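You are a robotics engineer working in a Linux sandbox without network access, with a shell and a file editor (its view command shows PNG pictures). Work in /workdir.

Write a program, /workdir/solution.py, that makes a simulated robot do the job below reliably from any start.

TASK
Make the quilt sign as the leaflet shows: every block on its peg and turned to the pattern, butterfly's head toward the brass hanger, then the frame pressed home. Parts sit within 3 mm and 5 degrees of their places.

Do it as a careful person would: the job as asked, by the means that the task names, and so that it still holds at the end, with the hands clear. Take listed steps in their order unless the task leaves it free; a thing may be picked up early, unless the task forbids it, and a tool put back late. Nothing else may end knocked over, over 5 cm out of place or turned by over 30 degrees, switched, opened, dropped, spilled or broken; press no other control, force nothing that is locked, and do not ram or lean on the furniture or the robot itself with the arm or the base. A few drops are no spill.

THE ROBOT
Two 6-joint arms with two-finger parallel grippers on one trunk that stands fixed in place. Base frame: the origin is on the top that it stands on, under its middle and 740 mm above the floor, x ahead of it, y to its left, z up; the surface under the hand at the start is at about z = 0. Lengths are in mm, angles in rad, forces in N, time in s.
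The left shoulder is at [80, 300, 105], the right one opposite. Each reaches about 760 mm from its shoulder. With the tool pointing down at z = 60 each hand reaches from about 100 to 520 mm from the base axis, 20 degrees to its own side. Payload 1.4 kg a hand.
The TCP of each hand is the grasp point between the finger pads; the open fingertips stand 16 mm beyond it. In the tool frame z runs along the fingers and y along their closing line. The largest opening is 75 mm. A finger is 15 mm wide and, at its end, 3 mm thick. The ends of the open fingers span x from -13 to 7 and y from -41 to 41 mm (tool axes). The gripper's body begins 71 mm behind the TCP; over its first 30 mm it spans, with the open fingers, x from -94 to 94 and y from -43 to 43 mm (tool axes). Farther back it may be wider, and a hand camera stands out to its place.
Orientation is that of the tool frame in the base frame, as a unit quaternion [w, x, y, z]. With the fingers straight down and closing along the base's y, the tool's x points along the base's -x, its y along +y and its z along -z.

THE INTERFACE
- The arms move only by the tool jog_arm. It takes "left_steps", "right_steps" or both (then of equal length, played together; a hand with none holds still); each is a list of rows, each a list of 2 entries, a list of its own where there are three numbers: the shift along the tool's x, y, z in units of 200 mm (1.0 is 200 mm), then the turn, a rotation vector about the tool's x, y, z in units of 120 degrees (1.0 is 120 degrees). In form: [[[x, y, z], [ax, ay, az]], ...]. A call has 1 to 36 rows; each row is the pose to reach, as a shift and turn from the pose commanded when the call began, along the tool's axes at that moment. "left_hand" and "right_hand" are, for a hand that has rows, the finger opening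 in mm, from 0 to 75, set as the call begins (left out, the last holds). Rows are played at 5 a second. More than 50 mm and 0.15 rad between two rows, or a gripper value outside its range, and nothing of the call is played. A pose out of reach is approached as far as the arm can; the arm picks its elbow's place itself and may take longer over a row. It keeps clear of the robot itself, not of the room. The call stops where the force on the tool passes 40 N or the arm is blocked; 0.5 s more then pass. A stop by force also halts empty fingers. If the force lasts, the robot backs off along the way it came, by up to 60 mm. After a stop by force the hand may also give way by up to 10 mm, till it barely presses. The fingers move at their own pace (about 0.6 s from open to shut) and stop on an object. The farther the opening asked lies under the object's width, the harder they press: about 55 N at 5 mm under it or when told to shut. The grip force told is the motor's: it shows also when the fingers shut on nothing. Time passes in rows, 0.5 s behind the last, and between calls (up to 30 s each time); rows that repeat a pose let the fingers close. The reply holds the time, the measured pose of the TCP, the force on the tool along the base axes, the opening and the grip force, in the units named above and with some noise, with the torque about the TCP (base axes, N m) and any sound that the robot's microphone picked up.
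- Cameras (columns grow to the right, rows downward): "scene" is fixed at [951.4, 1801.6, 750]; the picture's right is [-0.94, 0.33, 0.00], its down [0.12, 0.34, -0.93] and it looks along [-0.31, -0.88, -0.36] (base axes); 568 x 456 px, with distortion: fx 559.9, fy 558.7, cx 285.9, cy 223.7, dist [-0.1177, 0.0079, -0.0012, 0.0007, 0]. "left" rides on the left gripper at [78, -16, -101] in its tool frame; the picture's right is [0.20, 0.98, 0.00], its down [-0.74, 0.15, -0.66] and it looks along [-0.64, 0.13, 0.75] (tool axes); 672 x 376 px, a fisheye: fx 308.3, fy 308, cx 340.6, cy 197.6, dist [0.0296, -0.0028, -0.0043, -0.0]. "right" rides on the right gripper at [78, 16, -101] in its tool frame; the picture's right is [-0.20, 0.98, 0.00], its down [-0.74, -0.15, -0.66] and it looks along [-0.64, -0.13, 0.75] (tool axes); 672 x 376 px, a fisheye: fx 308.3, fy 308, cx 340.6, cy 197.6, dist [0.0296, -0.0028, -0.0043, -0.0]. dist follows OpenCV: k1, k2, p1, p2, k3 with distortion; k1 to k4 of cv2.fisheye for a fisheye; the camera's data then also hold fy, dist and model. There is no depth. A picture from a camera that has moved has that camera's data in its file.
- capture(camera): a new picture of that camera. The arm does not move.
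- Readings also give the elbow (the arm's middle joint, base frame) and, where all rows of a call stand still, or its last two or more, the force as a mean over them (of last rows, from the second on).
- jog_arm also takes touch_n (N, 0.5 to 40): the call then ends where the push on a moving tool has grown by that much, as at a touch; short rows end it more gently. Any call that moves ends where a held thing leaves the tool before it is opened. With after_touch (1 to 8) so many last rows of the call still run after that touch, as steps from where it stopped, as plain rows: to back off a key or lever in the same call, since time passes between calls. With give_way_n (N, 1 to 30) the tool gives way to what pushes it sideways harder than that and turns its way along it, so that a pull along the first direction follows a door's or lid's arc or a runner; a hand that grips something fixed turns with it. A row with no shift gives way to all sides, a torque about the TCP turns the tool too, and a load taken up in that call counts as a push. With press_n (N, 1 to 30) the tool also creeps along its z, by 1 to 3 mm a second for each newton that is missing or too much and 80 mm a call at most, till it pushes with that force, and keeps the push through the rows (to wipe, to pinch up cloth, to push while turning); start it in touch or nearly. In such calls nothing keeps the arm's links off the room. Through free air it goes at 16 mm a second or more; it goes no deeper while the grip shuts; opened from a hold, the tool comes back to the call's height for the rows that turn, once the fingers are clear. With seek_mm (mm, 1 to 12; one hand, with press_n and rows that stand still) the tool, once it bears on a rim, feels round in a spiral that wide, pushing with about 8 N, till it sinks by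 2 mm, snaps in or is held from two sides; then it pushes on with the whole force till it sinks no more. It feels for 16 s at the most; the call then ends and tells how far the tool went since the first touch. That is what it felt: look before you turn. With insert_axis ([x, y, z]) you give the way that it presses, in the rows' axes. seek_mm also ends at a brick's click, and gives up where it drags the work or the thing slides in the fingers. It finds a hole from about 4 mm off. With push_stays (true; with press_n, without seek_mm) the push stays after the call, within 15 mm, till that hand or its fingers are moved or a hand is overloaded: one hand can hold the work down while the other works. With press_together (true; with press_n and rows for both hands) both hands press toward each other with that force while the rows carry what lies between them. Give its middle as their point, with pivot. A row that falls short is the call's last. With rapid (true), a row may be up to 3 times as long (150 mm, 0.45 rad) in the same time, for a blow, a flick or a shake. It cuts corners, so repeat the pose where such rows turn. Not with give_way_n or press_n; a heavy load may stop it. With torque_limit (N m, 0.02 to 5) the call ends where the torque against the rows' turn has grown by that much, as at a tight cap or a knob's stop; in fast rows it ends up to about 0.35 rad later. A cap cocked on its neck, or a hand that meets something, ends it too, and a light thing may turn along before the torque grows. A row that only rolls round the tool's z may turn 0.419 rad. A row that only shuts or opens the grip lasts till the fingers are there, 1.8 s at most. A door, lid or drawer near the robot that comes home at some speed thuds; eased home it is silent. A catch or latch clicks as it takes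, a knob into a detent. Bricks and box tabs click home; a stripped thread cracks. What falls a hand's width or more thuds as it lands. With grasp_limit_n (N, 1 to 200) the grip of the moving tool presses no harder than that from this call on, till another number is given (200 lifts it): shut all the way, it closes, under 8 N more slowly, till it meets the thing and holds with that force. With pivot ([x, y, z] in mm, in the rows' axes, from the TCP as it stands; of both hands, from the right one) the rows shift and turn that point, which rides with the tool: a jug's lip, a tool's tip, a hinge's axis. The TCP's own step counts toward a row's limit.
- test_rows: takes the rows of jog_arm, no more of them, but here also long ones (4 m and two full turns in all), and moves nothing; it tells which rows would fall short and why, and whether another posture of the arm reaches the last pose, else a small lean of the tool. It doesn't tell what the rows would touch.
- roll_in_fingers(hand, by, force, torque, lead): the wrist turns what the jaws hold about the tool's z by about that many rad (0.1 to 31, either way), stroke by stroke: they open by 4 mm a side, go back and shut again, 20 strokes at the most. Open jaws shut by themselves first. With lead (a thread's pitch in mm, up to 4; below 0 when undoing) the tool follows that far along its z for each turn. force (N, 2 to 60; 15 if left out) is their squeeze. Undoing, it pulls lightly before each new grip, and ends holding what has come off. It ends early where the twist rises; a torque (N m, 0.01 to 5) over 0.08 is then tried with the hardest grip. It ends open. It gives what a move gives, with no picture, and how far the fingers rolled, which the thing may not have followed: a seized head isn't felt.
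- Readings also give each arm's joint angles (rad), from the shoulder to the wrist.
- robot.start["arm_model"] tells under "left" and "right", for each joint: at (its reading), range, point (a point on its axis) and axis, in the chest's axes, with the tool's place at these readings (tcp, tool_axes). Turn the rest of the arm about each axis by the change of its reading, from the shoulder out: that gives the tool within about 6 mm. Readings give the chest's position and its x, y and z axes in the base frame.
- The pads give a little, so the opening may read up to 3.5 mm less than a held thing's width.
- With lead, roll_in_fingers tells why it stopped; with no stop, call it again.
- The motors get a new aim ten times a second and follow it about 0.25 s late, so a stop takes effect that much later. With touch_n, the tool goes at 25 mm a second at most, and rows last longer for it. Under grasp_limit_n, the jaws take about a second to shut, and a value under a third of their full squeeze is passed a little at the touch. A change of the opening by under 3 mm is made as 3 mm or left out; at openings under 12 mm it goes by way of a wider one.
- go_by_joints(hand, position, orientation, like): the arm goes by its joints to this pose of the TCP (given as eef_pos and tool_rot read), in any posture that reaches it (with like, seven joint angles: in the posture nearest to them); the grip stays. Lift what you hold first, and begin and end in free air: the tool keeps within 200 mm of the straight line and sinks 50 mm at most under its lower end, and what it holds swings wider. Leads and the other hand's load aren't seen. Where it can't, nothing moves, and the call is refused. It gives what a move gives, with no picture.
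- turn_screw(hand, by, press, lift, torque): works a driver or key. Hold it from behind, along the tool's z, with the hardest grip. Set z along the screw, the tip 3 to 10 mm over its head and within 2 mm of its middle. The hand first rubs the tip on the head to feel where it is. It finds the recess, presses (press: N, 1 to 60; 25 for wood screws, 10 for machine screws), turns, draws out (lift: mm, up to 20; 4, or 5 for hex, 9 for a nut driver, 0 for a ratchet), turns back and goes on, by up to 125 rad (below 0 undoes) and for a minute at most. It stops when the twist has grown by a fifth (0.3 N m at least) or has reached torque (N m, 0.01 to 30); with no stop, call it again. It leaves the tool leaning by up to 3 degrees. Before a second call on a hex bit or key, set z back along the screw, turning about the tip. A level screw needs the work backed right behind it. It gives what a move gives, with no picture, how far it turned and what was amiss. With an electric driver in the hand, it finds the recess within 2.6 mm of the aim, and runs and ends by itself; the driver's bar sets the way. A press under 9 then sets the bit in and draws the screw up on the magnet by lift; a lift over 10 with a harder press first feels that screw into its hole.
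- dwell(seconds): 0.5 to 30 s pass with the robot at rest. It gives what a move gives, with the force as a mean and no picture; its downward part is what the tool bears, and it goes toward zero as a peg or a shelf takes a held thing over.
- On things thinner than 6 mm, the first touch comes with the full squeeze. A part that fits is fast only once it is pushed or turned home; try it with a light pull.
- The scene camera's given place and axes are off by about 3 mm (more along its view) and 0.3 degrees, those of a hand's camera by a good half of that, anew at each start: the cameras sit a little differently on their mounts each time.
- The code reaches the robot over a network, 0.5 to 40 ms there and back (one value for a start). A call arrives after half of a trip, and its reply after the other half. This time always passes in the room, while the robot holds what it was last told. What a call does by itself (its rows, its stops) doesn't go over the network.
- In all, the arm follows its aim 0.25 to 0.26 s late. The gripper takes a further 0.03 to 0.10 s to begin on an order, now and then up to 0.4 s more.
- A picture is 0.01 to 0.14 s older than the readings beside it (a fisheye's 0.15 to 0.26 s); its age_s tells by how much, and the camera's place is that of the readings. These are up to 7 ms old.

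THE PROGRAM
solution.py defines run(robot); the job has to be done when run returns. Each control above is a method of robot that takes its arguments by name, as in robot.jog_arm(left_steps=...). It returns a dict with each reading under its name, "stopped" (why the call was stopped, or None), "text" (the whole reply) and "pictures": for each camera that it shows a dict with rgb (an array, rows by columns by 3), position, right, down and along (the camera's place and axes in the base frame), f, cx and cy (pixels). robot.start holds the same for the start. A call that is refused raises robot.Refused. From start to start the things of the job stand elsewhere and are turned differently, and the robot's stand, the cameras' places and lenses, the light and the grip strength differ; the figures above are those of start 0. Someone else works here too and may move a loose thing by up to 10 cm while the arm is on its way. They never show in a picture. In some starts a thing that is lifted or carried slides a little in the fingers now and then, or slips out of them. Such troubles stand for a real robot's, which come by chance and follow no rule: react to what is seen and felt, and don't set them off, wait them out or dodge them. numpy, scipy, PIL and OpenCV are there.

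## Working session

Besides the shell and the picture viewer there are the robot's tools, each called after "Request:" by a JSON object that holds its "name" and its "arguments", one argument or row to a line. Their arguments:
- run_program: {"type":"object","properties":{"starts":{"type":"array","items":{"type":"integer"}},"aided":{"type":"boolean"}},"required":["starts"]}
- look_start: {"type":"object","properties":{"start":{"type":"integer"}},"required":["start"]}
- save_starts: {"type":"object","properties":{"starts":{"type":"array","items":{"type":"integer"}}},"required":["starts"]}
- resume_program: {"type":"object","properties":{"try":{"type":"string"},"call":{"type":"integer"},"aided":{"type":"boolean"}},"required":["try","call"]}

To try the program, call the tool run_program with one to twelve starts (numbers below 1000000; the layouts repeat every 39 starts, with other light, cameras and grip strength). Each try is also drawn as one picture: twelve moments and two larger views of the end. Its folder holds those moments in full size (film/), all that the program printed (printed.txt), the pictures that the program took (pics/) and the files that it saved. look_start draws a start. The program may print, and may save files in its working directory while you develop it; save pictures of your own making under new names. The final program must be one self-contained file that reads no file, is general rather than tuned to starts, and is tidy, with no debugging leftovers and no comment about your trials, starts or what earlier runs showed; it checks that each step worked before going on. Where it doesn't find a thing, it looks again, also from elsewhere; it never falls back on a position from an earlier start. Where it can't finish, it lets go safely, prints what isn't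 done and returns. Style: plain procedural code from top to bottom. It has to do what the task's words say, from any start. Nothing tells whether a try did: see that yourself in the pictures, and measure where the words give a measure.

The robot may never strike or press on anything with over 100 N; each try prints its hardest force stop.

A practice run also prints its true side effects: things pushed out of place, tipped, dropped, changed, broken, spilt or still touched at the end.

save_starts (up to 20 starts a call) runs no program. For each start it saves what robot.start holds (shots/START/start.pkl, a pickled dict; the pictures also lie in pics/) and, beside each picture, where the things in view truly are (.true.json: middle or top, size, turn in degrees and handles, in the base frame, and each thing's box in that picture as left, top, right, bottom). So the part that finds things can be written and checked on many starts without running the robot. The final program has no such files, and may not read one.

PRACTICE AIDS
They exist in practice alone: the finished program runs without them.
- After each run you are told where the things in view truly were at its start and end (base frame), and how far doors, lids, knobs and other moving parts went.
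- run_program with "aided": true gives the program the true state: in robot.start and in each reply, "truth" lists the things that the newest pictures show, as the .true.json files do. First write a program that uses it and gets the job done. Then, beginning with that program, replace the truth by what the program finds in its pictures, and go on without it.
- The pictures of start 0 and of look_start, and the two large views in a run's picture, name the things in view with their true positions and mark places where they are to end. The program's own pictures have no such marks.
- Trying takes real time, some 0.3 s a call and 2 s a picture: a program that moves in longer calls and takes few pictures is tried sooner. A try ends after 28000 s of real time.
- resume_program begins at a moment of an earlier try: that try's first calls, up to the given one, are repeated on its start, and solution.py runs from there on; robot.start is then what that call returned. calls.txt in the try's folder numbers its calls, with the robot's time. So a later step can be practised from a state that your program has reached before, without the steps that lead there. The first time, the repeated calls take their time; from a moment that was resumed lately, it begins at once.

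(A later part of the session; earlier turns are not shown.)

Request:
{"name": "run_program", "arguments": {
  "starts": [74,65,54,40,56,62,75,61],
  "aided": true
}}

```text
start 74: the program ran to its end; ended at 1040 s after 541 calls; force stops 0; side effects: none; picture: runs/025_start74/film.png
truly, at the start (base frame, mm): blue quilt block middle [326.0, 352.0, 10.0], turned -163.0 degrees; red quilt block middle [228.0, 321.0, 10.0], turned 156.0 degrees; green quilt block middle [539.0, 394.0, 10.0], turned -163.0 degrees; red quilt block middle [202.0, -47.0, 10.0], turned 15.0 degrees; butterfly block middle [377.0, 438.0, 10.0], turned 93.0 degrees; red quilt block middle [250.0, -113.0, 10.0], turned -18.0 degrees; green quilt block middle [168.0, 39.0, 10.0], turned 106.0 degrees; red quilt block middle [568.0, 190.0, 10.0], turned 89.0 degrees; blue quilt block middle [428.0, 311.0, 10.0], turned -40.0 degrees; quilt sign frame middle [465.0, -89.0, 17.0], turned -157.0 degrees; red enamel paint can middle [304.0, -346.0, 37.0], turned -136.0 degrees; quilt sign board middle [298.0, 127.0, 14.0], turned -135.0 degrees; blue enamel paint can middle [223.0, -400.0, 37.0], turned -148.0 degrees; green enamel paint can middle [173.0, -484.0, 37.0], turned -119.0 degrees; daisy spinner leaflet middle [743.0, -319.0, 133.0], turned 45.0 degrees; quilt sign leaflet middle [781.0, 143.0, 133.0], turned -140.0 degrees
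truly, at the end (base frame, mm): blue quilt block middle [218.0, 138.0, 27.0], turned 135.0 degrees; red quilt block middle [321.0, 172.0, 27.0], turned 135.0 degrees; green quilt block middle [287.0, 207.0, 27.0], turned 45.0 degrees; red quilt block middle [321.0, 103.0, 27.0], turned 45.0 degrees; butterfly block middle [286.0, 138.0, 27.0], turned -135.0 degrees; red quilt block middle [252.0, 103.0, 27.0], turned -45.0 degrees; green quilt block middle [286.0, 69.0, 27.0], turned -135.0 degrees; red quilt block middle [253.0, 172.0, 27.0], turned -135.0 degrees; blue quilt block middle [356.0, 137.0, 27.0], turned -45.0 degrees; quilt sign frame middle [287.0, 138.0, 30.0], turned -135.0 degrees; blue enamel paint can middle [223.0, -400.0, 37.0], turned -148.0 degrees; red enamel paint can middle [304.0, -346.0, 37.0], turned -136.0 degrees; green enamel paint can middle [173.0, -484.0, 37.0], turned -119.0 degrees; clay pot middle [297.0, -693.0, 55.0], turned 45.0 degrees; quilt sign board middle [298.0, 126.0, 14.0], turned -135.0 degrees
The quilt sign is made.

start 65: the program ran to its end; ended at 997 s after 489 calls; force stops 0; side effects: none; picture: runs/025_start65/film.png
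truly, at the start (base frame, mm): blue quilt block middle [129.0, 121.0, 10.0], turned 28.0 degrees; red quilt block middle [222.0, 120.0, 10.0], turned -138.0 degrees; green quilt block middle [350.0, 42.0, 10.0], turned -165.0 degrees; red quilt block middle [531.0, -296.0, 10.0], turned -98.0 degrees; butterfly block middle [434.0, 62.0, 10.0], turned -61.0 degrees; red quilt block middle [340.0, -254.0, 10.0], turned 55.0 degrees; green quilt block middle [335.0, -335.0, 10.0], turned -19.0 degrees; red quilt block middle [152.0, 15.0, 10.0], turned -126.0 degrees; blue quilt block middle [432.0, 154.0, 10.0], turned -76.0 degrees; quilt sign frame middle [575.0, -86.0, 17.0], turned -93.0 degrees; quilt sign leaflet middle [633.0, 267.0, 133.0], turned -90.0 degrees; quilt sign board middle [321.0, -100.0, 14.0], turned -90.0 degrees; red enamel paint can middle [660.0, -430.0, 37.0], turned -91.0 degrees; blue enamel paint can middle [640.0, -525.0, 37.0], turned -103.0 degrees; green enamel paint can middle [665.0, -620.0, 37.0], turned -74.0 degrees
truly, at the end (base frame, mm): blue quilt block middle [353.0, -52.0, 27.0], turned 0.0 degrees; red quilt block middle [305.0, -52.0, 27.0], turned 179.0 degrees; green quilt block middle [256.0, -51.0, 27.0], turned 89.0 degrees; red quilt block middle [305.0, -149.0, 27.0], turned 0.0 degrees; butterfly block middle [305.0, -100.0, 27.0], turned -90.0 degrees; red quilt block middle [353.0, -101.0, 27.0], turned 90.0 degrees; green quilt block middle [353.0, -150.0, 27.0], turned -91.0 degrees; red quilt block middle [256.0, -100.0, 27.0], turned -90.0 degrees; blue quilt block middle [255.0, -150.0, 27.0], turned -179.0 degrees; quilt sign frame middle [305.0, -100.0, 30.0], turned -90.0 degrees; quilt sign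 board middle [321.0, -100.0, 14.0], turned -90.0 degrees
The quilt sign is made.

start 54: the program ran to its end; ended at 1123 s after 560 calls; force stops 0; side effects: none; picture: runs/025_start54/film.png
truly, at the start (base frame, mm): blue quilt block middle [493.0, 32.0, 10.0], turned 53.0 degrees; red quilt block middle [258.0, 41.0, 10.0], turned 167.0 degrees; green quilt block middle [141.0, -9.0, 10.0], turned -7.0 degrees; red quilt block middle [369.0, -249.0, 10.0], turned 171.0 degrees; butterfly block middle [249.0, 132.0, 10.0], turned -105.0 degrees; red quilt block middle [537.0, -397.0, 10.0], turned -174.0 degrees; green quilt block middle [387.0, -363.0, 10.0], turned -87.0 degrees; red quilt block middle [34.0, 139.0, 10.0], turned -21.0 degrees; blue quilt block middle [390.0, 103.0, 10.0], turned 177.0 degrees; quilt sign frame middle [583.0, -181.0, 17.0], turned -96.0 degrees; quilt sign leaflet middle [627.0, 311.0, 133.0], turned -85.0 degrees; quilt sign board middle [321.0, -100.0, 14.0], turned -90.0 degrees; red enamel paint can middle [660.0, -430.0, 37.0], turned -91.0 degrees; blue enamel paint can middle [640.0, -525.0, 37.0], turned -103.0 degrees; green enamel paint can middle [665.0, -620.0, 37.0], turned -74.0 degrees
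truly, at the end (base frame, mm): blue quilt block middle [256.0, -149.0, 27.0], turned 179.0 degrees; red quilt block middle [305.0, -51.0, 27.0], turned 180.0 degrees; green quilt block middle [256.0, -51.0, 27.0], turned 90.0 degrees; red quilt block middle [354.0, -100.0, 27.0], turned 90.0 degrees; butterfly block middle [305.0, -100.0, 27.0], turned -89.0 degrees; red quilt block middle [305.0, -149.0, 27.0], turned 0.0 degrees; green quilt block middle [353.0, -149.0, 27.0], turned -90.0 degrees; red quilt block middle [256.0, -99.0, 27.0], turned -90.0 degrees; blue quilt block middle [354.0, -51.0, 27.0], turned 0.0 degrees; quilt sign frame middle [305.0, -100.0, 30.0], turned 0.0 degrees; quilt sign board middle [321.0, -100.0, 14.0], turned -90.0 degrees; quilt sign leaflet middle [627.0, 311.0, 133.0], turned -85.0 degrees
The quilt sign is made.

start 40: the program ran to its end; ended at 1026 s after 508 calls; force stops 0; side effects: none; picture: runs/025_start40/film.png
truly, at the start (base frame, mm): blue quilt block middle [391.0, 281.0, 10.0], turned 176.0 degrees; red quilt block middle [257.0, 352.0, 10.0], turned -2.0 degrees; green quilt block middle [515.0, 440.0, 10.0], turned 58.0 degrees; red quilt block middle [313.0, -209.0, 10.0], turned -149.0 degrees; butterfly block middle [340.0, 428.0, 10.0], turned -49.0 degrees; red quilt block middle [82.0, 69.0, 10.0], turned 32.0 degrees; green quilt block middle [154.0, -82.0, 10.0], turned 157.0 degrees; red quilt block middle [486.0, 204.0, 10.0], turned -122.0 degrees; blue quilt block middle [599.0, 347.0, 10.0], turned 69.0 degrees; quilt sign frame middle [545.0, -61.0, 17.0], turned 131.0 degrees; red enamel paint can middle [304.0, -346.0, 37.0], turned -136.0 degrees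; quilt sign board middle [298.0, 127.0, 14.0], turned -135.0 degrees; blue enamel paint can middle [223.0, -400.0, 37.0], turned -148.0 degrees; green enamel paint can middle [173.0, -484.0, 37.0], turned -119.0 degrees; daisy spinner leaflet middle [743.0, -319.0, 133.0], turned 45.0 degrees; quilt sign leaflet middle [784.0, 164.0, 133.0], turned -135.0 degrees
truly, at the end (base frame, mm): blue quilt block middle [356.0, 137.0, 27.0], turned -45.0 degrees; red quilt block middle [322.0, 104.0, 27.0], turned 45.0 degrees; green quilt block middle [287.0, 207.0, 27.0], turned 45.0 degrees; red quilt block middle [253.0, 173.0, 27.0], turned -135.0 degrees; butterfly block middle [287.0, 137.0, 27.0], turned -135.0 degrees; red quilt block middle [253.0, 103.0, 27.0], turned -45.0 degrees; green quilt block middle [287.0, 69.0, 27.0], turned -135.0 degrees; red quilt block middle [322.0, 172.0, 27.0], turned 135.0 degrees; blue quilt block middle [218.0, 138.0, 27.0], turned 136.0 degrees; quilt sign frame middle [287.0, 138.0, 30.0], turned 135.0 degrees; blue enamel paint can middle [223.0, -400.0, 37.0], turned -148.0 degrees; red enamel paint can middle [304.0, -346.0, 37.0], turned -136.0 degrees; green enamel paint can middle [173.0, -484.0, 37.0], turned -119.0 degrees; clay pot middle [297.0, -693.0, 55.0], turned 45.0 degrees; quilt sign board middle [298.0, 126.0, 14.0], turned -135.0 degrees
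The quilt sign is made.

start 56: the program ran to its end; ended at 934 s after 497 calls; force stops 0; side effects: none; picture: runs/025_start56/film.png
truly, at the start (base frame, mm): blue quilt block middle [286.0, 380.0, 10.0], turned 82.0 degrees; red quilt block middle [619.0, 519.0, 10.0], turned 67.0 degrees; green quilt block middle [497.0, 470.0, 10.0], turned -26.0 degrees; red quilt block middle [323.0, -22.0, 10.0], turned 166.0 degrees; butterfly block middle [482.0, 329.0, 10.0], turned -101.0 degrees; red quilt block middle [256.0, -88.0, 10.0], turned -22.0 degrees; green quilt block middle [180.0, 73.0, 10.0], turned -172.0 degrees; red quilt block middle [355.0, 433.0, 10.0], turned 149.0 degrees; blue quilt block middle [577.0, 305.0, 10.0], turned 37.0 degrees; quilt sign frame middle [591.0, 2.0, 17.0], turned -52.0 degrees; red enamel paint can middle [375.0, -276.0, 37.0], turned -136.0 degrees; blue enamel paint can middle [293.0, -329.0, 37.0], turned -148.0 degrees; green enamel paint can middle [244.0, -414.0, 37.0], turned -119.0 degrees; clay pot middle [368.0, -622.0, 55.0], turned 45.0 degrees; daisy spinner leaflet middle [814.0, -248.0, 133.0], turned 45.0 degrees
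truly, at the end (base frame, mm): blue quilt block middle [427.0, 209.0, 27.0], turned -45.0 degrees; red quilt block middle [323.0, 243.0, 27.0], turned -135.0 degrees; green quilt block middle [358.0, 277.0, 27.0], turned 45.0 degrees; red quilt block middle [392.0, 243.0, 27.0], turned 135.0 degrees; butterfly block middle [358.0, 209.0, 27.0], turned -135.0 degrees; red quilt block middle [323.0, 174.0, 27.0], turned -45.0 degrees; green quilt block middle [358.0, 139.0, 27.0], turned -135.0 degrees; red quilt block middle [392.0, 174.0, 27.0], turned 45.0 degrees; blue quilt block middle [289.0, 208.0, 27.0], turned 135.0 degrees; quilt sign frame middle [358.0, 209.0, 30.0], turned -45.0 degrees; green enamel paint can middle [244.0, -414.0, 37.0], turned -119.0 degrees; blue enamel paint can middle [293.0, -329.0, 37.0], turned -148.0 degrees; red enamel paint can middle [375.0, -276.0, 37.0], turned -136.0 degrees; clay pot middle [368.0, -622.0, 55.0], turned 45.0 degrees; quilt sign board middle [369.0, 197.0, 14.0], turned -135.0 degrees
The quilt sign is made.

start 62: the program ran to its end; ended at 1142 s after 569 calls; force stops 0; side effects: none; picture: runs/025_start62/film.png
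truly, at the start (base frame, mm): blue quilt block middle [210.0, 456.0, 10.0], turned 84.0 degrees; red quilt block middle [423.0, 215.0, 10.0], turned -173.0 degrees; green quilt block middle [567.0, 299.0, 10.0], turned -169.0 degrees; red quilt block middle [114.0, 31.0, 10.0], turned 95.0 degrees; butterfly block middle [342.0, 400.0, 10.0], turned 105.0 degrees; red quilt block middle [190.0, -190.0, 10.0], turned -126.0 degrees; green quilt block middle [84.0, -144.0, 10.0], turned -4.0 degrees; red quilt block middle [537.0, 431.0, 10.0], turned -173.0 degrees; blue quilt block middle [536.0, 198.0, 10.0], turned 131.0 degrees; quilt sign frame middle [486.0, -102.0, 17.0], turned -59.0 degrees; red enamel paint can middle [304.0, -346.0, 37.0], turned -136.0 degrees; blue enamel paint can middle [223.0, -400.0, 37.0], turned -148.0 degrees; green enamel paint can middle [173.0, -484.0, 37.0], turned -119.0 degrees; daisy spinner leaflet middle [743.0, -319.0, 133.0], turned 45.0 degrees; clay pot middle [297.0, -693.0, 55.0], turned 45.0 degrees
truly, at the end (base frame, mm): blue quilt block middle [217.0, 138.0, 27.0], turned 135.0 degrees; red quilt block middle [320.0, 103.0, 27.0], turned 45.0 degrees; green quilt block middle [286.0, 69.0, 27.0], turned -135.0 degrees; red quilt block middle [321.0, 173.0, 27.0], turned 135.0 degrees; butterfly block middle [286.0, 138.0, 27.0], turned -135.0 degrees; red quilt block middle [252.0, 173.0, 27.0], turned -135.0 degrees; green quilt block middle [286.0, 207.0, 27.0], turned 45.0 degrees; red quilt block middle [251.0, 103.0, 27.0], turned -45.0 degrees; blue quilt block middle [355.0, 138.0, 27.0], turned -44.0 degrees; quilt sign frame middle [286.0, 138.0, 30.0], turned 45.0 degrees; green enamel paint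 can middle [173.0, -484.0, 37.0], turned -119.0 degrees; blue enamel paint can middle [223.0, -400.0, 37.0], turned -148.0 degrees; red enamel paint can middle [304.0, -346.0, 37.0], turned -136.0 degrees; clay pot middle [297.0, -693.0, 55.0], turned 45.0 degrees; quilt sign board middle [297.0, 127.0, 14.0], turned -135.0 degrees
The quilt sign is made.

start 75: the program ran to its end; ended at 741 s after 371 calls; force stops 0; side effects: none; picture: runs/025_start75/film.png
truly, at the start (base frame, mm): blue quilt block middle [272.0, 419.0, 10.0], turned 41.0 degrees; red quilt block middle [331.0, 344.0, 10.0], turned 29.0 degrees; green quilt block middle [244.0, 309.0, 10.0], turned -18.0 degrees; red quilt block middle [113.0, 16.0, 10.0], turned -106.0 degrees; butterfly block middle [562.0, 324.0, 10.0], turned 93.0 degrees; red quilt block middle [260.0, -74.0, 10.0], turned -71.0 degrees; green quilt block middle [259.0, -188.0, 10.0], turned -53.0 degrees; red quilt block middle [533.0, 149.0, 10.0], turned 5.0 degrees; blue quilt block middle [427.0, 235.0, 10.0], turned -101.0 degrees; quilt sign frame middle [491.0, -97.0, 17.0], turned 132.0 degrees; red enamel paint can middle [304.0, -346.0, 37.0], turned -136.0 degrees; quilt sign board middle [298.0, 127.0, 14.0], turned -135.0 degrees; blue enamel paint can middle [223.0, -400.0, 37.0], turned -148.0 degrees; green enamel paint can middle [173.0, -484.0, 37.0], turned -119.0 degrees; daisy spinner leaflet middle [743.0, -319.0, 133.0], turned 45.0 degrees; quilt sign leaflet middle [764.0, 160.0, 133.0], turned -137.0 degrees
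truly, at the end (base frame, mm): blue quilt block middle [217.0, 138.0, 27.0], turned 136.0 degrees; red quilt block middle [320.0, 173.0, 27.0], turned 136.0 degrees; green quilt block middle [287.0, 69.0, 27.0], turned -134.0 degrees; red quilt block middle [252.0, 104.0, 27.0], turned -44.0 degrees; butterfly block middle [286.0, 138.0, 27.0], turned -134.0 degrees; red quilt block middle [321.0, 104.0, 27.0], turned 45.0 degrees; green quilt block middle [286.0, 207.0, 27.0], turned 46.0 degrees; red quilt block middle [252.0, 173.0, 27.0], turned -135.0 degrees; blue quilt block middle [355.0, 139.0, 27.0], turned -44.0 degrees; quilt sign frame middle [286.0, 138.0, 30.0], turned 135.0 degrees; green enamel paint can middle [173.0, -484.0, 37.0], turned -119.0 degrees; blue enamel paint can middle [223.0, -400.0, 37.0], turned -148.0 degrees; red enamel paint can middle [304.0, -346.0, 37.0], turned -136.0 degrees; clay pot middle [297.0, -693.0, 55.0], turned 45.0 degrees; quilt sign board middle [298.0, 127.0, 14.0], turned -135.0 degrees
The quilt sign is made.

start 61: the program ran to its end; ended at 881 s after 439 calls; force stops 0; side effects: none; picture: runs/025_start61/film.png
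truly, at the start (base frame, mm): blue quilt block middle [346.0, 46.0, 10.0], turned -162.0 degrees; red quilt block middle [164.0, 94.0, 10.0], turned -80.0 degrees; green quilt block middle [245.0, 136.0, 10.0], turned -163.0 degrees; red quilt block middle [393.0, -274.0, 10.0], turned 114.0 degrees; butterfly block middle [342.0, 231.0, 10.0], turned 166.0 degrees; red quilt block middle [508.0, -417.0, 10.0], turned -151.0 degrees; green quilt block middle [285.0, -373.0, 10.0], turned -16.0 degrees; red quilt block middle [487.0, 96.0, 10.0], turned -18.0 degrees; blue quilt block middle [426.0, 177.0, 10.0], turned 141.0 degrees; quilt sign frame middle [585.0, -240.0, 17.0], turned 146.0 degrees; quilt sign board middle [321.0, -100.0, 14.0], turned -90.0 degrees; quilt sign leaflet middle [641.0, 230.0, 133.0], turned -88.0 degrees; red enamel paint can middle [660.0, -430.0, 37.0], turned -91.0 degrees; blue enamel paint can middle [640.0, -525.0, 37.0], turned -103.0 degrees; green enamel paint can middle [665.0, -620.0, 37.0], turned -74.0 degrees
truly, at the end (base frame, mm): blue quilt block middle [354.0, -51.0, 27.0], turned 0.0 degrees; red quilt block middle [354.0, -99.0, 27.0], turned 90.0 degrees; green quilt block middle [256.0, -51.0, 27.0], turned 90.0 degrees; red quilt block middle [306.0, -51.0, 27.0], turned 180.0 degrees; butterfly block middle [306.0, -99.0, 27.0], turned -90.0 degrees; red quilt block middle [305.0, -148.0, 27.0], turned 0.0 degrees; green quilt block middle [354.0, -148.0, 27.0], turned -89.0 degrees; red quilt block middle [256.0, -100.0, 27.0], turned -90.0 degrees; blue quilt block middle [256.0, -149.0, 27.0], turned 180.0 degrees; quilt sign frame middle [305.0, -100.0, 30.0], turned 180.0 degrees; quilt sign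 board middle [321.0, -100.0, 14.0], turned -90.0 degrees
The quilt sign is made.
```

```bash
cd /workdir; ls; cat build.sh; wc -l src/*.py; cat src/z_run.py
```

```text
build.sh
dev
kin.py
mont.py
pics
runs
shots
solution.py
src
src_v13
src_v16
src_v18
src_v22
start0
tools_lay.py
tools_leaf.py
tools_m.py
v
#!/bin/bash
# usage: build.sh extra files... ; concatenates src and the extras into solution.py
cd /workdir; cat src/*.py "$@" > solution.py; python3 -m py_compile solution.py && rm -rf __pycache__
  113 src/a_geom.py
  512 src/b_vision.py
  217 src/c_arm.py
  303 src/d_world.py
  176 src/e_plan.py
  167 src/f_move.py
  277 src/g_work.py
  125 src/h_frame.py
   48 src/z_run.py
 1938 total

# ---------------------------------------------------------------- the job

def begin(robot):
    """The program's knowledge at the start: the cameras' tints and places on the hands, and nothing of the table."""
    job = {"robot": robot, "reading": robot.start, "command": {}, "tint": {}, "mount": {}, "bias": {},
           "calibration": np.r_[ARM_GUESS, ARM_GUESS, 0, 0, 0],
           "doubt": np.diag(np.r_[ARM_DOUBT, ARM_DOUBT, 100, 100, 1] ** 2),
           "heights": np.full(MAP_SHAPE, UNSEEN), "loose": [], "placed": {}, "failed": [], "knocks": 0,
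           "board_found": False, "frame_on": False, "snapped": False, "held": None, "missing": None, "working": None}
    for hand in HANDS:
        picture, gap = robot.start["pictures"][hand], gap_now(job, hand)
        job["tint"][hand] = table_tint(picture["rgb"])
        view = make_view(picture, hand, gap, nominal_mount(hand), job["tint"][hand])
        job["mount"][hand] = measure_mount(view, hand, gap)[0]
    for hand in HANDS:
        go_to_joints(job, hand, raised(job, hand, tool_now(job, hand), 45))
    return job


def make_sign(job):
    """Works through the leaflet's steps. Gives what could not be done, or None."""
    survey(job)
    dump(job, "survey")  #D
    if not search(job, lambda: job["board_found"]):
        return "the board and its hanger were not found, so nothing was put together"
    for slot, (kind, _) in PATTERN.items():
        if not place_block(job, slot):
            return f"the {kind} block of row {2 - slot[1]}, column {2 + slot[0]} and all steps after it"
    note("SLOT", "all")  #D
    for slot in doubtful_slots(job):
        note("DOUBT", slot)  #D
        view = next(looks_at(job, (board_pose(job["calibration"]) @ slot_pose(slot))[:2, 3], 1), None) or look(job, job["working"])
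        if not block_sits(job, view, slot) and not place_block(job, slot):
            return f"the block of row {2 - slot[1]}, column {2 + slot[0]} is not home, and the frame is not on"
    dump(job, "blocks")  #D
    if not place_frame(job):
        return "the frame was not heard to snap home" if job["frame_on"] else "the frame is not on the sign"
    return None


def run(robot):
    robot = _Log(robot)  #D
    _ROBOT.append(robot)  #D
    job = begin(robot)
    undone = make_sign(job)
    park(job, job["working"])
    print("Not done: " + undone + "." if undone else "The quilt sign is made.")
```

```bash
cd /workdir; cat src/a_geom.py src/c_arm.py
```

```text
import cv2
import numpy as np
from scipy import ndimage
from scipy.spatial.transform import Rotation

DEG = np.pi / 180
QUARTER = np.pi / 2
HANDS = ("left", "right")
SIDE = {"left": 1, "right": -1}

# The parts, in mm. A block's frame lies in the middle of its underside, with the painted corner
# toward (+x, +y) or the butterfly's head toward +y. The board's +y points at the hanger.
BLOCK_HALF, BLOCK_TOP = 24.0, 20.0
BOARD_HALF, RIM_TOP, FIELD_HALF, FIELD_TOP = 92.8, 11.7, 75.0, 17.0
PITCH, PEG_HALF, PEG_TIP_HALF, PEG_SHOULDER, PEG_TOP = 49.0, 8.0, 5.5, 25.1, 28.0
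FRAME_HALF, FRAME_INNER, FRAME_TOP = 93.0, 71.2, 35.0
FRAME_WALL = (FRAME_HALF + FRAME_INNER) / 2
SIGN_TOP = FIELD_TOP + BLOCK_TOP

# The leaflet's friendship star, row by row from the hanger: (column, row) -> (kind, quarter turns).
PATTERN = {(-1, 1): ("blue", 1), (0, 1): ("red", 2), (1, 1): ("green", 0),
           (-1, 0): ("red", 3), (0, 0): ("butterfly", 0), (1, 0): ("red", 1),
           (-1, -1): ("green", 2), (0, -1): ("red", 0), (1, -1): ("blue", 3)}

# The left hand in its tool frame; the right one is its mirror image.
TIP = np.array([-2.0, 0.0, 16.0])
CAMERA_AT = np.array([77.7, -16.1, -101.8])
CAMERA_AXES = np.array([[0.2028, 0.9792, 0.0], [-0.7385, 0.1530, -0.6566], [-0.6430, 0.1332, 0.7542]]).T
FINGER_OUTLINES = np.array([
    [[6.85, -24.18, -63.36], [9.26, -23.59, -56.91], [7.13, -6.93, -14.47], [9.02, -1.93, 12.7],
     [2.85, -0.45, 16.06], [-12.12, 0.3, 7.52], [-60.69, -2.89, -46.92]],
    [[5.62, 22.9, -69.78], [6.69, 21.67, -48.36], [6.42, 7.17, -13.07], [6.27, 2.35, 14.3],
     [4.53, 0.52, 16.11], [-6.46, -0.53, 13.27], [-48.95, 2.07, -33.82]]])


# ---------------------------------------------------------------- rigid motions

def turn(axis, angle):
    """Rotation matrices about x, y or z (0, 1 or 2) for an angle or an array of angles."""
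    angle = np.asarray(angle, float)
    i, j = (axis + 1) % 3, (axis + 2) % 3
    R = np.zeros(angle.shape + (3, 3))
    R[..., axis, axis] = 1
    R[..., i, i] = R[..., j, j] = np.cos(angle)
    R[..., j, i] = np.sin(angle)
    R[..., i, j] = -np.sin(angle)
    return R


def pose(R, p):
    R, p = np.asarray(R, float), np.asarray(p, float)
    T = np.zeros(np.broadcast_shapes(R.shape[:-2], p.shape[:-1]) + (4, 4))
    T[..., :3, :3], T[..., :3, 3], T[..., 3, 3] = R, p, 1
    return T


def flat(x, y, z, yaw=0.0):
    return pose(turn(2, yaw), [x, y, z])


def inverse(T):
    return np.linalg.inv(T)


def apply(T, points):
    return np.asarray(points, float) @ T[:3, :3].T + T[:3, 3]


def from_step(step):
    return pose(Rotation.from_rotvec(step[3:]).as_matrix(), step[:3])


def to_step(T):
    return np.r_[T[:3, 3], Rotation.from_matrix(T[:3, :3]).as_rotvec()]


def yaw_of(T):
    return np.arctan2(T[1, 0] - T[0, 1], T[0, 0] + T[1, 1])


def lean_of(T):
    return np.arccos(np.clip(T[2, 2], -1, 1))


def levelled(T, z=0.0):
    return flat(T[0, 3], T[1, 3], z, yaw_of(T))


def wrap(angle, period=2 * np.pi):
    return (angle + period / 2) % period - period / 2


def apart(A, B):
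    return np.hypot(*(A[:2, 3] - B[:2, 3]))


def middle_of(T):
    return apply(T, [0, 0, BLOCK_TOP / 2])


def spread(across, up, lean_deg, yaw_deg):
    """The information matrix of a pose that is known to within these standard deviations."""
    return np.diag(1 / np.array([across, across, up, lean_deg * DEG, lean_deg * DEG, yaw_deg * DEG]) ** 2)


def turned(info, R):
    """The information matrix of a pose after its axes have been turned by R."""
    return np.kron(np.eye(2), R.T) @ info @ np.kron(np.eye(2), R)


def slot_pose(slot):
    return flat(slot[0] * PITCH, slot[1] * PITCH, FIELD_TOP, PATTERN[slot][1] * QUARTER)


# ---------------------------------------------------------------- the arms

DOWN = np.diag([-1.0, 1.0, -1.0])
JOINT_LOW = np.array([-2.58, -1.53, 0.04, -1.535, 0.04, -2.058])
JOINT_HIGH = np.array([3.01, 2.05, 3.05, 1.535, 3.10, 2.058])
HOME_JOINTS = np.array([0.0, 0.44, 1.31, 1.41, QUARTER, 0.0])
UPPER_ARM, FOREARM, ELBOW_STRAIGHT = 264.0, np.hypot(245, 60), np.arctan2(60, 245)
FOLD = np.array([0, -1, 2, -1, 0, 0])
SHOULDER_GIVE = np.array([0, 0.008, 0, 0, 0, 0])
JOINT_LAG = np.array([8, 14, 13, 13, 13, 11]) / 1000
JOINT_SAG = np.array([0, 1.5, 3.5, -1.5, 0, 0]) / 1000
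DITHER = np.outer([1, 1, -0.8, -0.8, 0.6, 0.6, -0.45, -0.45, 0.3, 0.3, -0.15, -0.15, 0, 0],
                  [0.015, 0.02, -0.02, 0.025, 0.025, 0.025])

# The room that the robot keeps between its parts: balls round the left hand (tool frame), and rods
# (two ends and a radius) round its upper arm's foot plate, the middle pole, the pole's foot and the other arm.
HAND_BALLS = np.array([[79, -19, -122, 32], [-11, 47, -59, 35], [-11, -47, -59, 35], [-68, 41, -77, 45],
                       [-68, -41, -77, 45], [-2, 36, -2, 25], [-2, -36, -2, 25], [-82, 0, -185, 32]])
BODY_RODS = (([60, 225, 37], [60, 375, 37], 29), ([7, 0, 90], [-164, 0, 495], 10), ([0, 0, -10], [0, 0, 31], 39),
             ([60, -300, 0], [60, -300, 300], 72))
UPPER_ARM_RADIUS = 33

# The calibration: for each arm six joint offsets, a shift and a lean of its foot; then the board's x, y, yaw.
ARM_TERMS = {"left": slice(0, 11), "right": slice(11, 22)}
BOARD_TERMS = slice(22, 25)
ARM_GUESS = np.r_[np.zeros(10), -0.8 * DEG]
ARM_DOUBT = np.r_[np.array([0.6, 0.5, 0.7, 2.5, 2.5, 2.5]) * DEG, 1.2, 1.2, 1.5, 0.3 * DEG, 0.45 * DEG]


def foot(hand):
    return np.array([60.0, 300.0 * SIDE[hand], 104.9])


def forward(hand, q):
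    """The tool's pose for the six joint angles."""
    s, q = SIDE[hand], np.moveaxis(np.asarray(q, float), -1, 0)
    return (pose(turn(2, -s * q[0]), foot(hand)) @ pose(turn(1, q[1]), [20, 0, 0])
            @ pose(turn(1, q[2] - QUARTER), [0, 0, UPPER_ARM]) @ pose(turn(1, q[3] - QUARTER), [245, 0, 60])
            @ pose(turn(0, s * (q[4] - QUARTER)) @ turn(2, s * q[5]) @ DOWN, [0, 0, -74]) @ flat(44, 0, 166.25))


def backward(hand, T):
    """The six joint angles for a pose of the tool, NaN where it is out of reach."""
    s, R = SIDE[hand], T[..., :3, :3]
    x, y, z = np.moveaxis(T[..., :3, 3] - R @ [44, 0, 166.25] - foot(hand), -1, 0)
    azimuth = np.arctan2(y, x)
    M = turn(2, -azimuth) @ R @ DOWN
    pitch = np.arctan2(M[..., 0, 2], M[..., 2, 2])
    out, up = np.hypot(x, y) - 20 + 74 * np.sin(pitch), z + 74 * np.cos(pitch)
    span = np.hypot(out, up)
    with np.errstate(invalid="ignore"):
        shoulder = np.arctan2(out, up) - np.arccos((UPPER_ARM ** 2 + span ** 2 - FOREARM ** 2) / (2 * UPPER_ARM * span))
        elbow = ELBOW_STRAIGHT + np.arccos((span ** 2 - UPPER_ARM ** 2 - FOREARM ** 2) / (2 * UPPER_ARM * FOREARM))
    return np.stack([-s * azimuth, shoulder, elbow, pitch + np.pi - shoulder - elbow,
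                     QUARTER - s * np.arcsin(M[..., 1, 2]), s * np.arctan2(M[..., 1, 0], M[..., 1, 1])], -1)


def joint_margin(q):
    """How far, in rad, the nearest joint is from its stop or the elbow from being stretched."""
    margins = np.minimum(q - JOINT_LOW, JOINT_HIGH - q).min(-1)
    return np.nan_to_num(np.minimum(margins, (q[..., 2] - 0.45) / 2), nan=-1.0)


def body_room(hand, q):
    """How far, in mm, the hand is from meeting the robot's own body at these joint angles."""
    mirror = np.array([1, SIDE[hand], 1])
    T = forward(hand, q)
    balls = T[..., None, :3, 3] + (HAND_BALLS[:, :3] * mirror) @ np.swapaxes(T[..., :3, :3], -1, -2)
    upper = pose(turn(2, -SIDE[hand] * q[..., 0]), foot(hand)) @ pose(turn(1, q[..., 1]), [20, 0, 0])
    rods = [(a * mirror, b * mirror, radius) for a, b, radius in BODY_RODS]
    rods.append((upper[..., None, :3, 3], upper[..., None, :3, 3] + UPPER_ARM * upper[..., None, :3, 2], UPPER_ARM_RADIUS))
    room = np.inf
    for a, b, radius in rods:
        share = np.clip(((balls - a) * (b - a)).sum(-1) / ((b - a) ** 2).sum(-1), 0, 1)
        room = np.minimum(room, np.linalg.norm(balls - a - share[..., None] * (b - a), axis=-1) - radius)
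    return np.nan_to_num((room - HAND_BALLS[:, 3]).min(-1))


def arm_error(hand, terms):
    """The shift with which the joints' offsets leave the tool in place at home, and that shift with the arm's lean."""
    home = forward(hand, HOME_JOINTS)[:3, 3]
    shift = terms[6:9] + home - forward(hand, HOME_JOINTS + terms[:6])[:3, 3]
    return shift, flat(*home) @ from_step(np.r_[0, 0, 0, terms[9:11], 0]) @ flat(*(shift - home))


def stretch(hand, q, shift):
    """Half the elbow's bend, and by what share of its length the shift stretches the arm."""
    bend = (q[..., 2] - ELBOW_STRAIGHT) / 2
    along = (turn(2, -SIDE[hand] * q[..., 0]) @ turn(1, q[..., 1] + bend))[..., 2]
    return bend, along @ shift / (UPPER_ARM + FOREARM)


def true_tool(hand, q, calibration):
    """Where the tool truly is at these readings. Near full stretch the elbow can't follow all of the shift."""
    terms = calibration[ARM_TERMS[hand]]
    shift, error = arm_error(hand, terms)
    q = q + terms[:6] + SHOULDER_GIVE * np.sin(q)
    bend, share = stretch(hand, q, shift)
    return error @ forward(hand, q + FOLD * (np.hypot(bend, share / np.maximum(bend, 0.1)) - bend)[..., None])


def joints_for(job, hand, T):
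    """The readings at which the tool is truly at these poses, NaN where there are none."""
    terms = job["calibration"][ARM_TERMS[hand]]
    shift, error = arm_error(hand, terms)
    q = backward(hand, inverse(error) @ T)
    bend, share = stretch(hand, q, shift)
    with np.errstate(invalid="ignore"):
        q = q + FOLD * (np.sqrt((bend ** 2 + np.sqrt(bend ** 4 - 4 * share ** 2)) / 2) - bend)[..., None] - terms[:6]
    return q - SHOULDER_GIVE * np.sin(q)


def reach_margin(job, hand, T):
    """The joints' margin at these poses, as they are read and as they truly stand, or less near the robot's body."""
    q = joints_for(job, hand, T)
    return np.min([joint_margin(q), joint_margin(backward(hand, T)), (body_room(hand, q) - 6) / 250], 0)


def joints_now(job, hand):
    return np.delete(job["reading"][hand + "_joint angles"], 2)


def tool_now(job, hand):
    return true_tool(hand, joints_now(job, hand), job["calibration"])


def gap_now(job, hand):
    return float(job["reading"][hand + "_finger_gap"])


def force_now(job, hand):
    return np.array(job["reading"][hand + "_ft_force"])


def tips_miss(job, hand, T):
    """How far the fingertips are from where this pose of the tool has them: across, and up or down."""
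    miss = apply(tool_now(job, hand), TIP) - apply(T, TIP)
    return np.array([np.hypot(*miss[:2]), abs(miss[2])])


def tool_pose(x, y, z, heading, tilt=0.0):
    """The tool with its fingertips at this place, its front toward the heading, tipped forward by tilt."""
    return pose(turn(2, heading) @ turn(1, -np.asarray(tilt)) @ DOWN, np.stack(np.broadcast_arrays(x, y, z), -1)) @ flat(*-TIP)


def board_pose(calibration):
    x, y, yaw = calibration[BOARD_TERMS]
    return flat(x, y, 0, yaw)


def calibrate(job, hand, q, fit):
    """Kalman update of the calibration from a fit of the board or of a thing that lies flat on the table."""
    def mismatch(calibration):
        seen = true_tool(hand, q, calibration) @ job["mount"][hand] @ fit["pose"]
        return to_step(inverse(board_pose(calibration) if fit["kind"] == "board" else levelled(seen)) @ seen)[told]

    if fit["kind"] == "board":
        told, slack = np.arange(6), spread(0.7, 0.5, 0.12, 0.12)
    else:
        told, slack = np.arange(2, 5), spread(1, 0.5 + 2e-5 * fit["range"] ** 2, 1.0, 1.0)
    noise = (4 * inverse(fit["info"] + 1e-6 * np.eye(6)) + inverse(slack))[np.ix_(told, told)]
    before, doubt = job["calibration"], job["doubt"]
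    estimate = before
    for _ in range(2):
        error = mismatch(estimate)
        H = np.array([mismatch(estimate + 1e-5 * nudge) - error for nudge in np.eye(len(before))]).T / 1e-5
        error, total = error + H @ (before - estimate), H @ doubt @ H.T + noise
        gain = doubt @ H.T @ inverse(total)
        estimate = before - gain @ error
    if error @ inverse(total) @ error < 12 * len(told):
        job["calibration"], job["doubt"] = estimate, doubt - gain @ total @ gain.T
        return True
    return False


def follow(job, hand, joints, gap=None):
    """Plays rows of joint angles. Tells whether they ran to their end."""
    joints = np.clip(joints, JOINT_LOW, JOINT_HIGH)
    for first in range(0, len(joints), 36):
        part = joints[first:first + 36]
        steps = [to_step(T) for T in inverse(forward(hand, job["command"][hand])) @ forward(hand, part)]
        orders = {hand + "_steps": [[(s[:3] / 200).tolist(), (s[3:] / (120 * DEG)).tolist()] for s in steps]}
        if gap is not None:
            orders[hand + "_hand"] = float(gap)
        try:
            job["reading"] = job["robot"].jog_arm(**orders)
        except job["robot"].Refused:
            note("REFUSED")  #D
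            return False
        job["snapped"] |= "snap" in job["reading"]["text"]
        job["command"][hand] = joints_now(job, hand) if job["reading"]["stopped"] else part[-1]
        if job["reading"]["stopped"]:
            return False
    return True


def come_to_rest(job, hand):
    """Waits until the arm has stopped swinging, so that a picture agrees with the readings."""
    for _ in range(5):
        before = joints_now(job, hand)
        job["reading"] = job["robot"].dwell(seconds=0.5)
        if abs(joints_now(job, hand) - before).max() < 0.005:
            return
        note("SWING", abs(joints_now(job, hand) - before).max())  #D


def in_rows(hand, joints, mm, rad):
    """Rows along a way of joint angles, at most so far apart, and closer where the elbow has to swing."""
    joints = np.asarray(joints)
    fine = np.vstack([np.linspace(a, b, 20, endpoint=False) for a, b in zip(joints, joints[1:])] + [joints[-1:]])
    T = forward(hand, fine)
    turns = Rotation.from_matrix(T[:-1, :3, :3].transpose(0, 2, 1) @ T[1:, :3, :3]).magnitude()
    shifts = np.linalg.norm(np.diff(T[:, :3, 3], axis=0), axis=1)
    length = np.r_[0, np.cumsum(np.max([shifts / mm, turns / rad, abs(np.diff(fine[:, 2])) / rad], 0) + 1e-9)]
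    marks = np.linspace(0, length[-1], int(np.ceil(length[-1])) + 1)[1:]
    return np.stack([np.interp(marks, length, angles) for angles in fine.T], -1)
```

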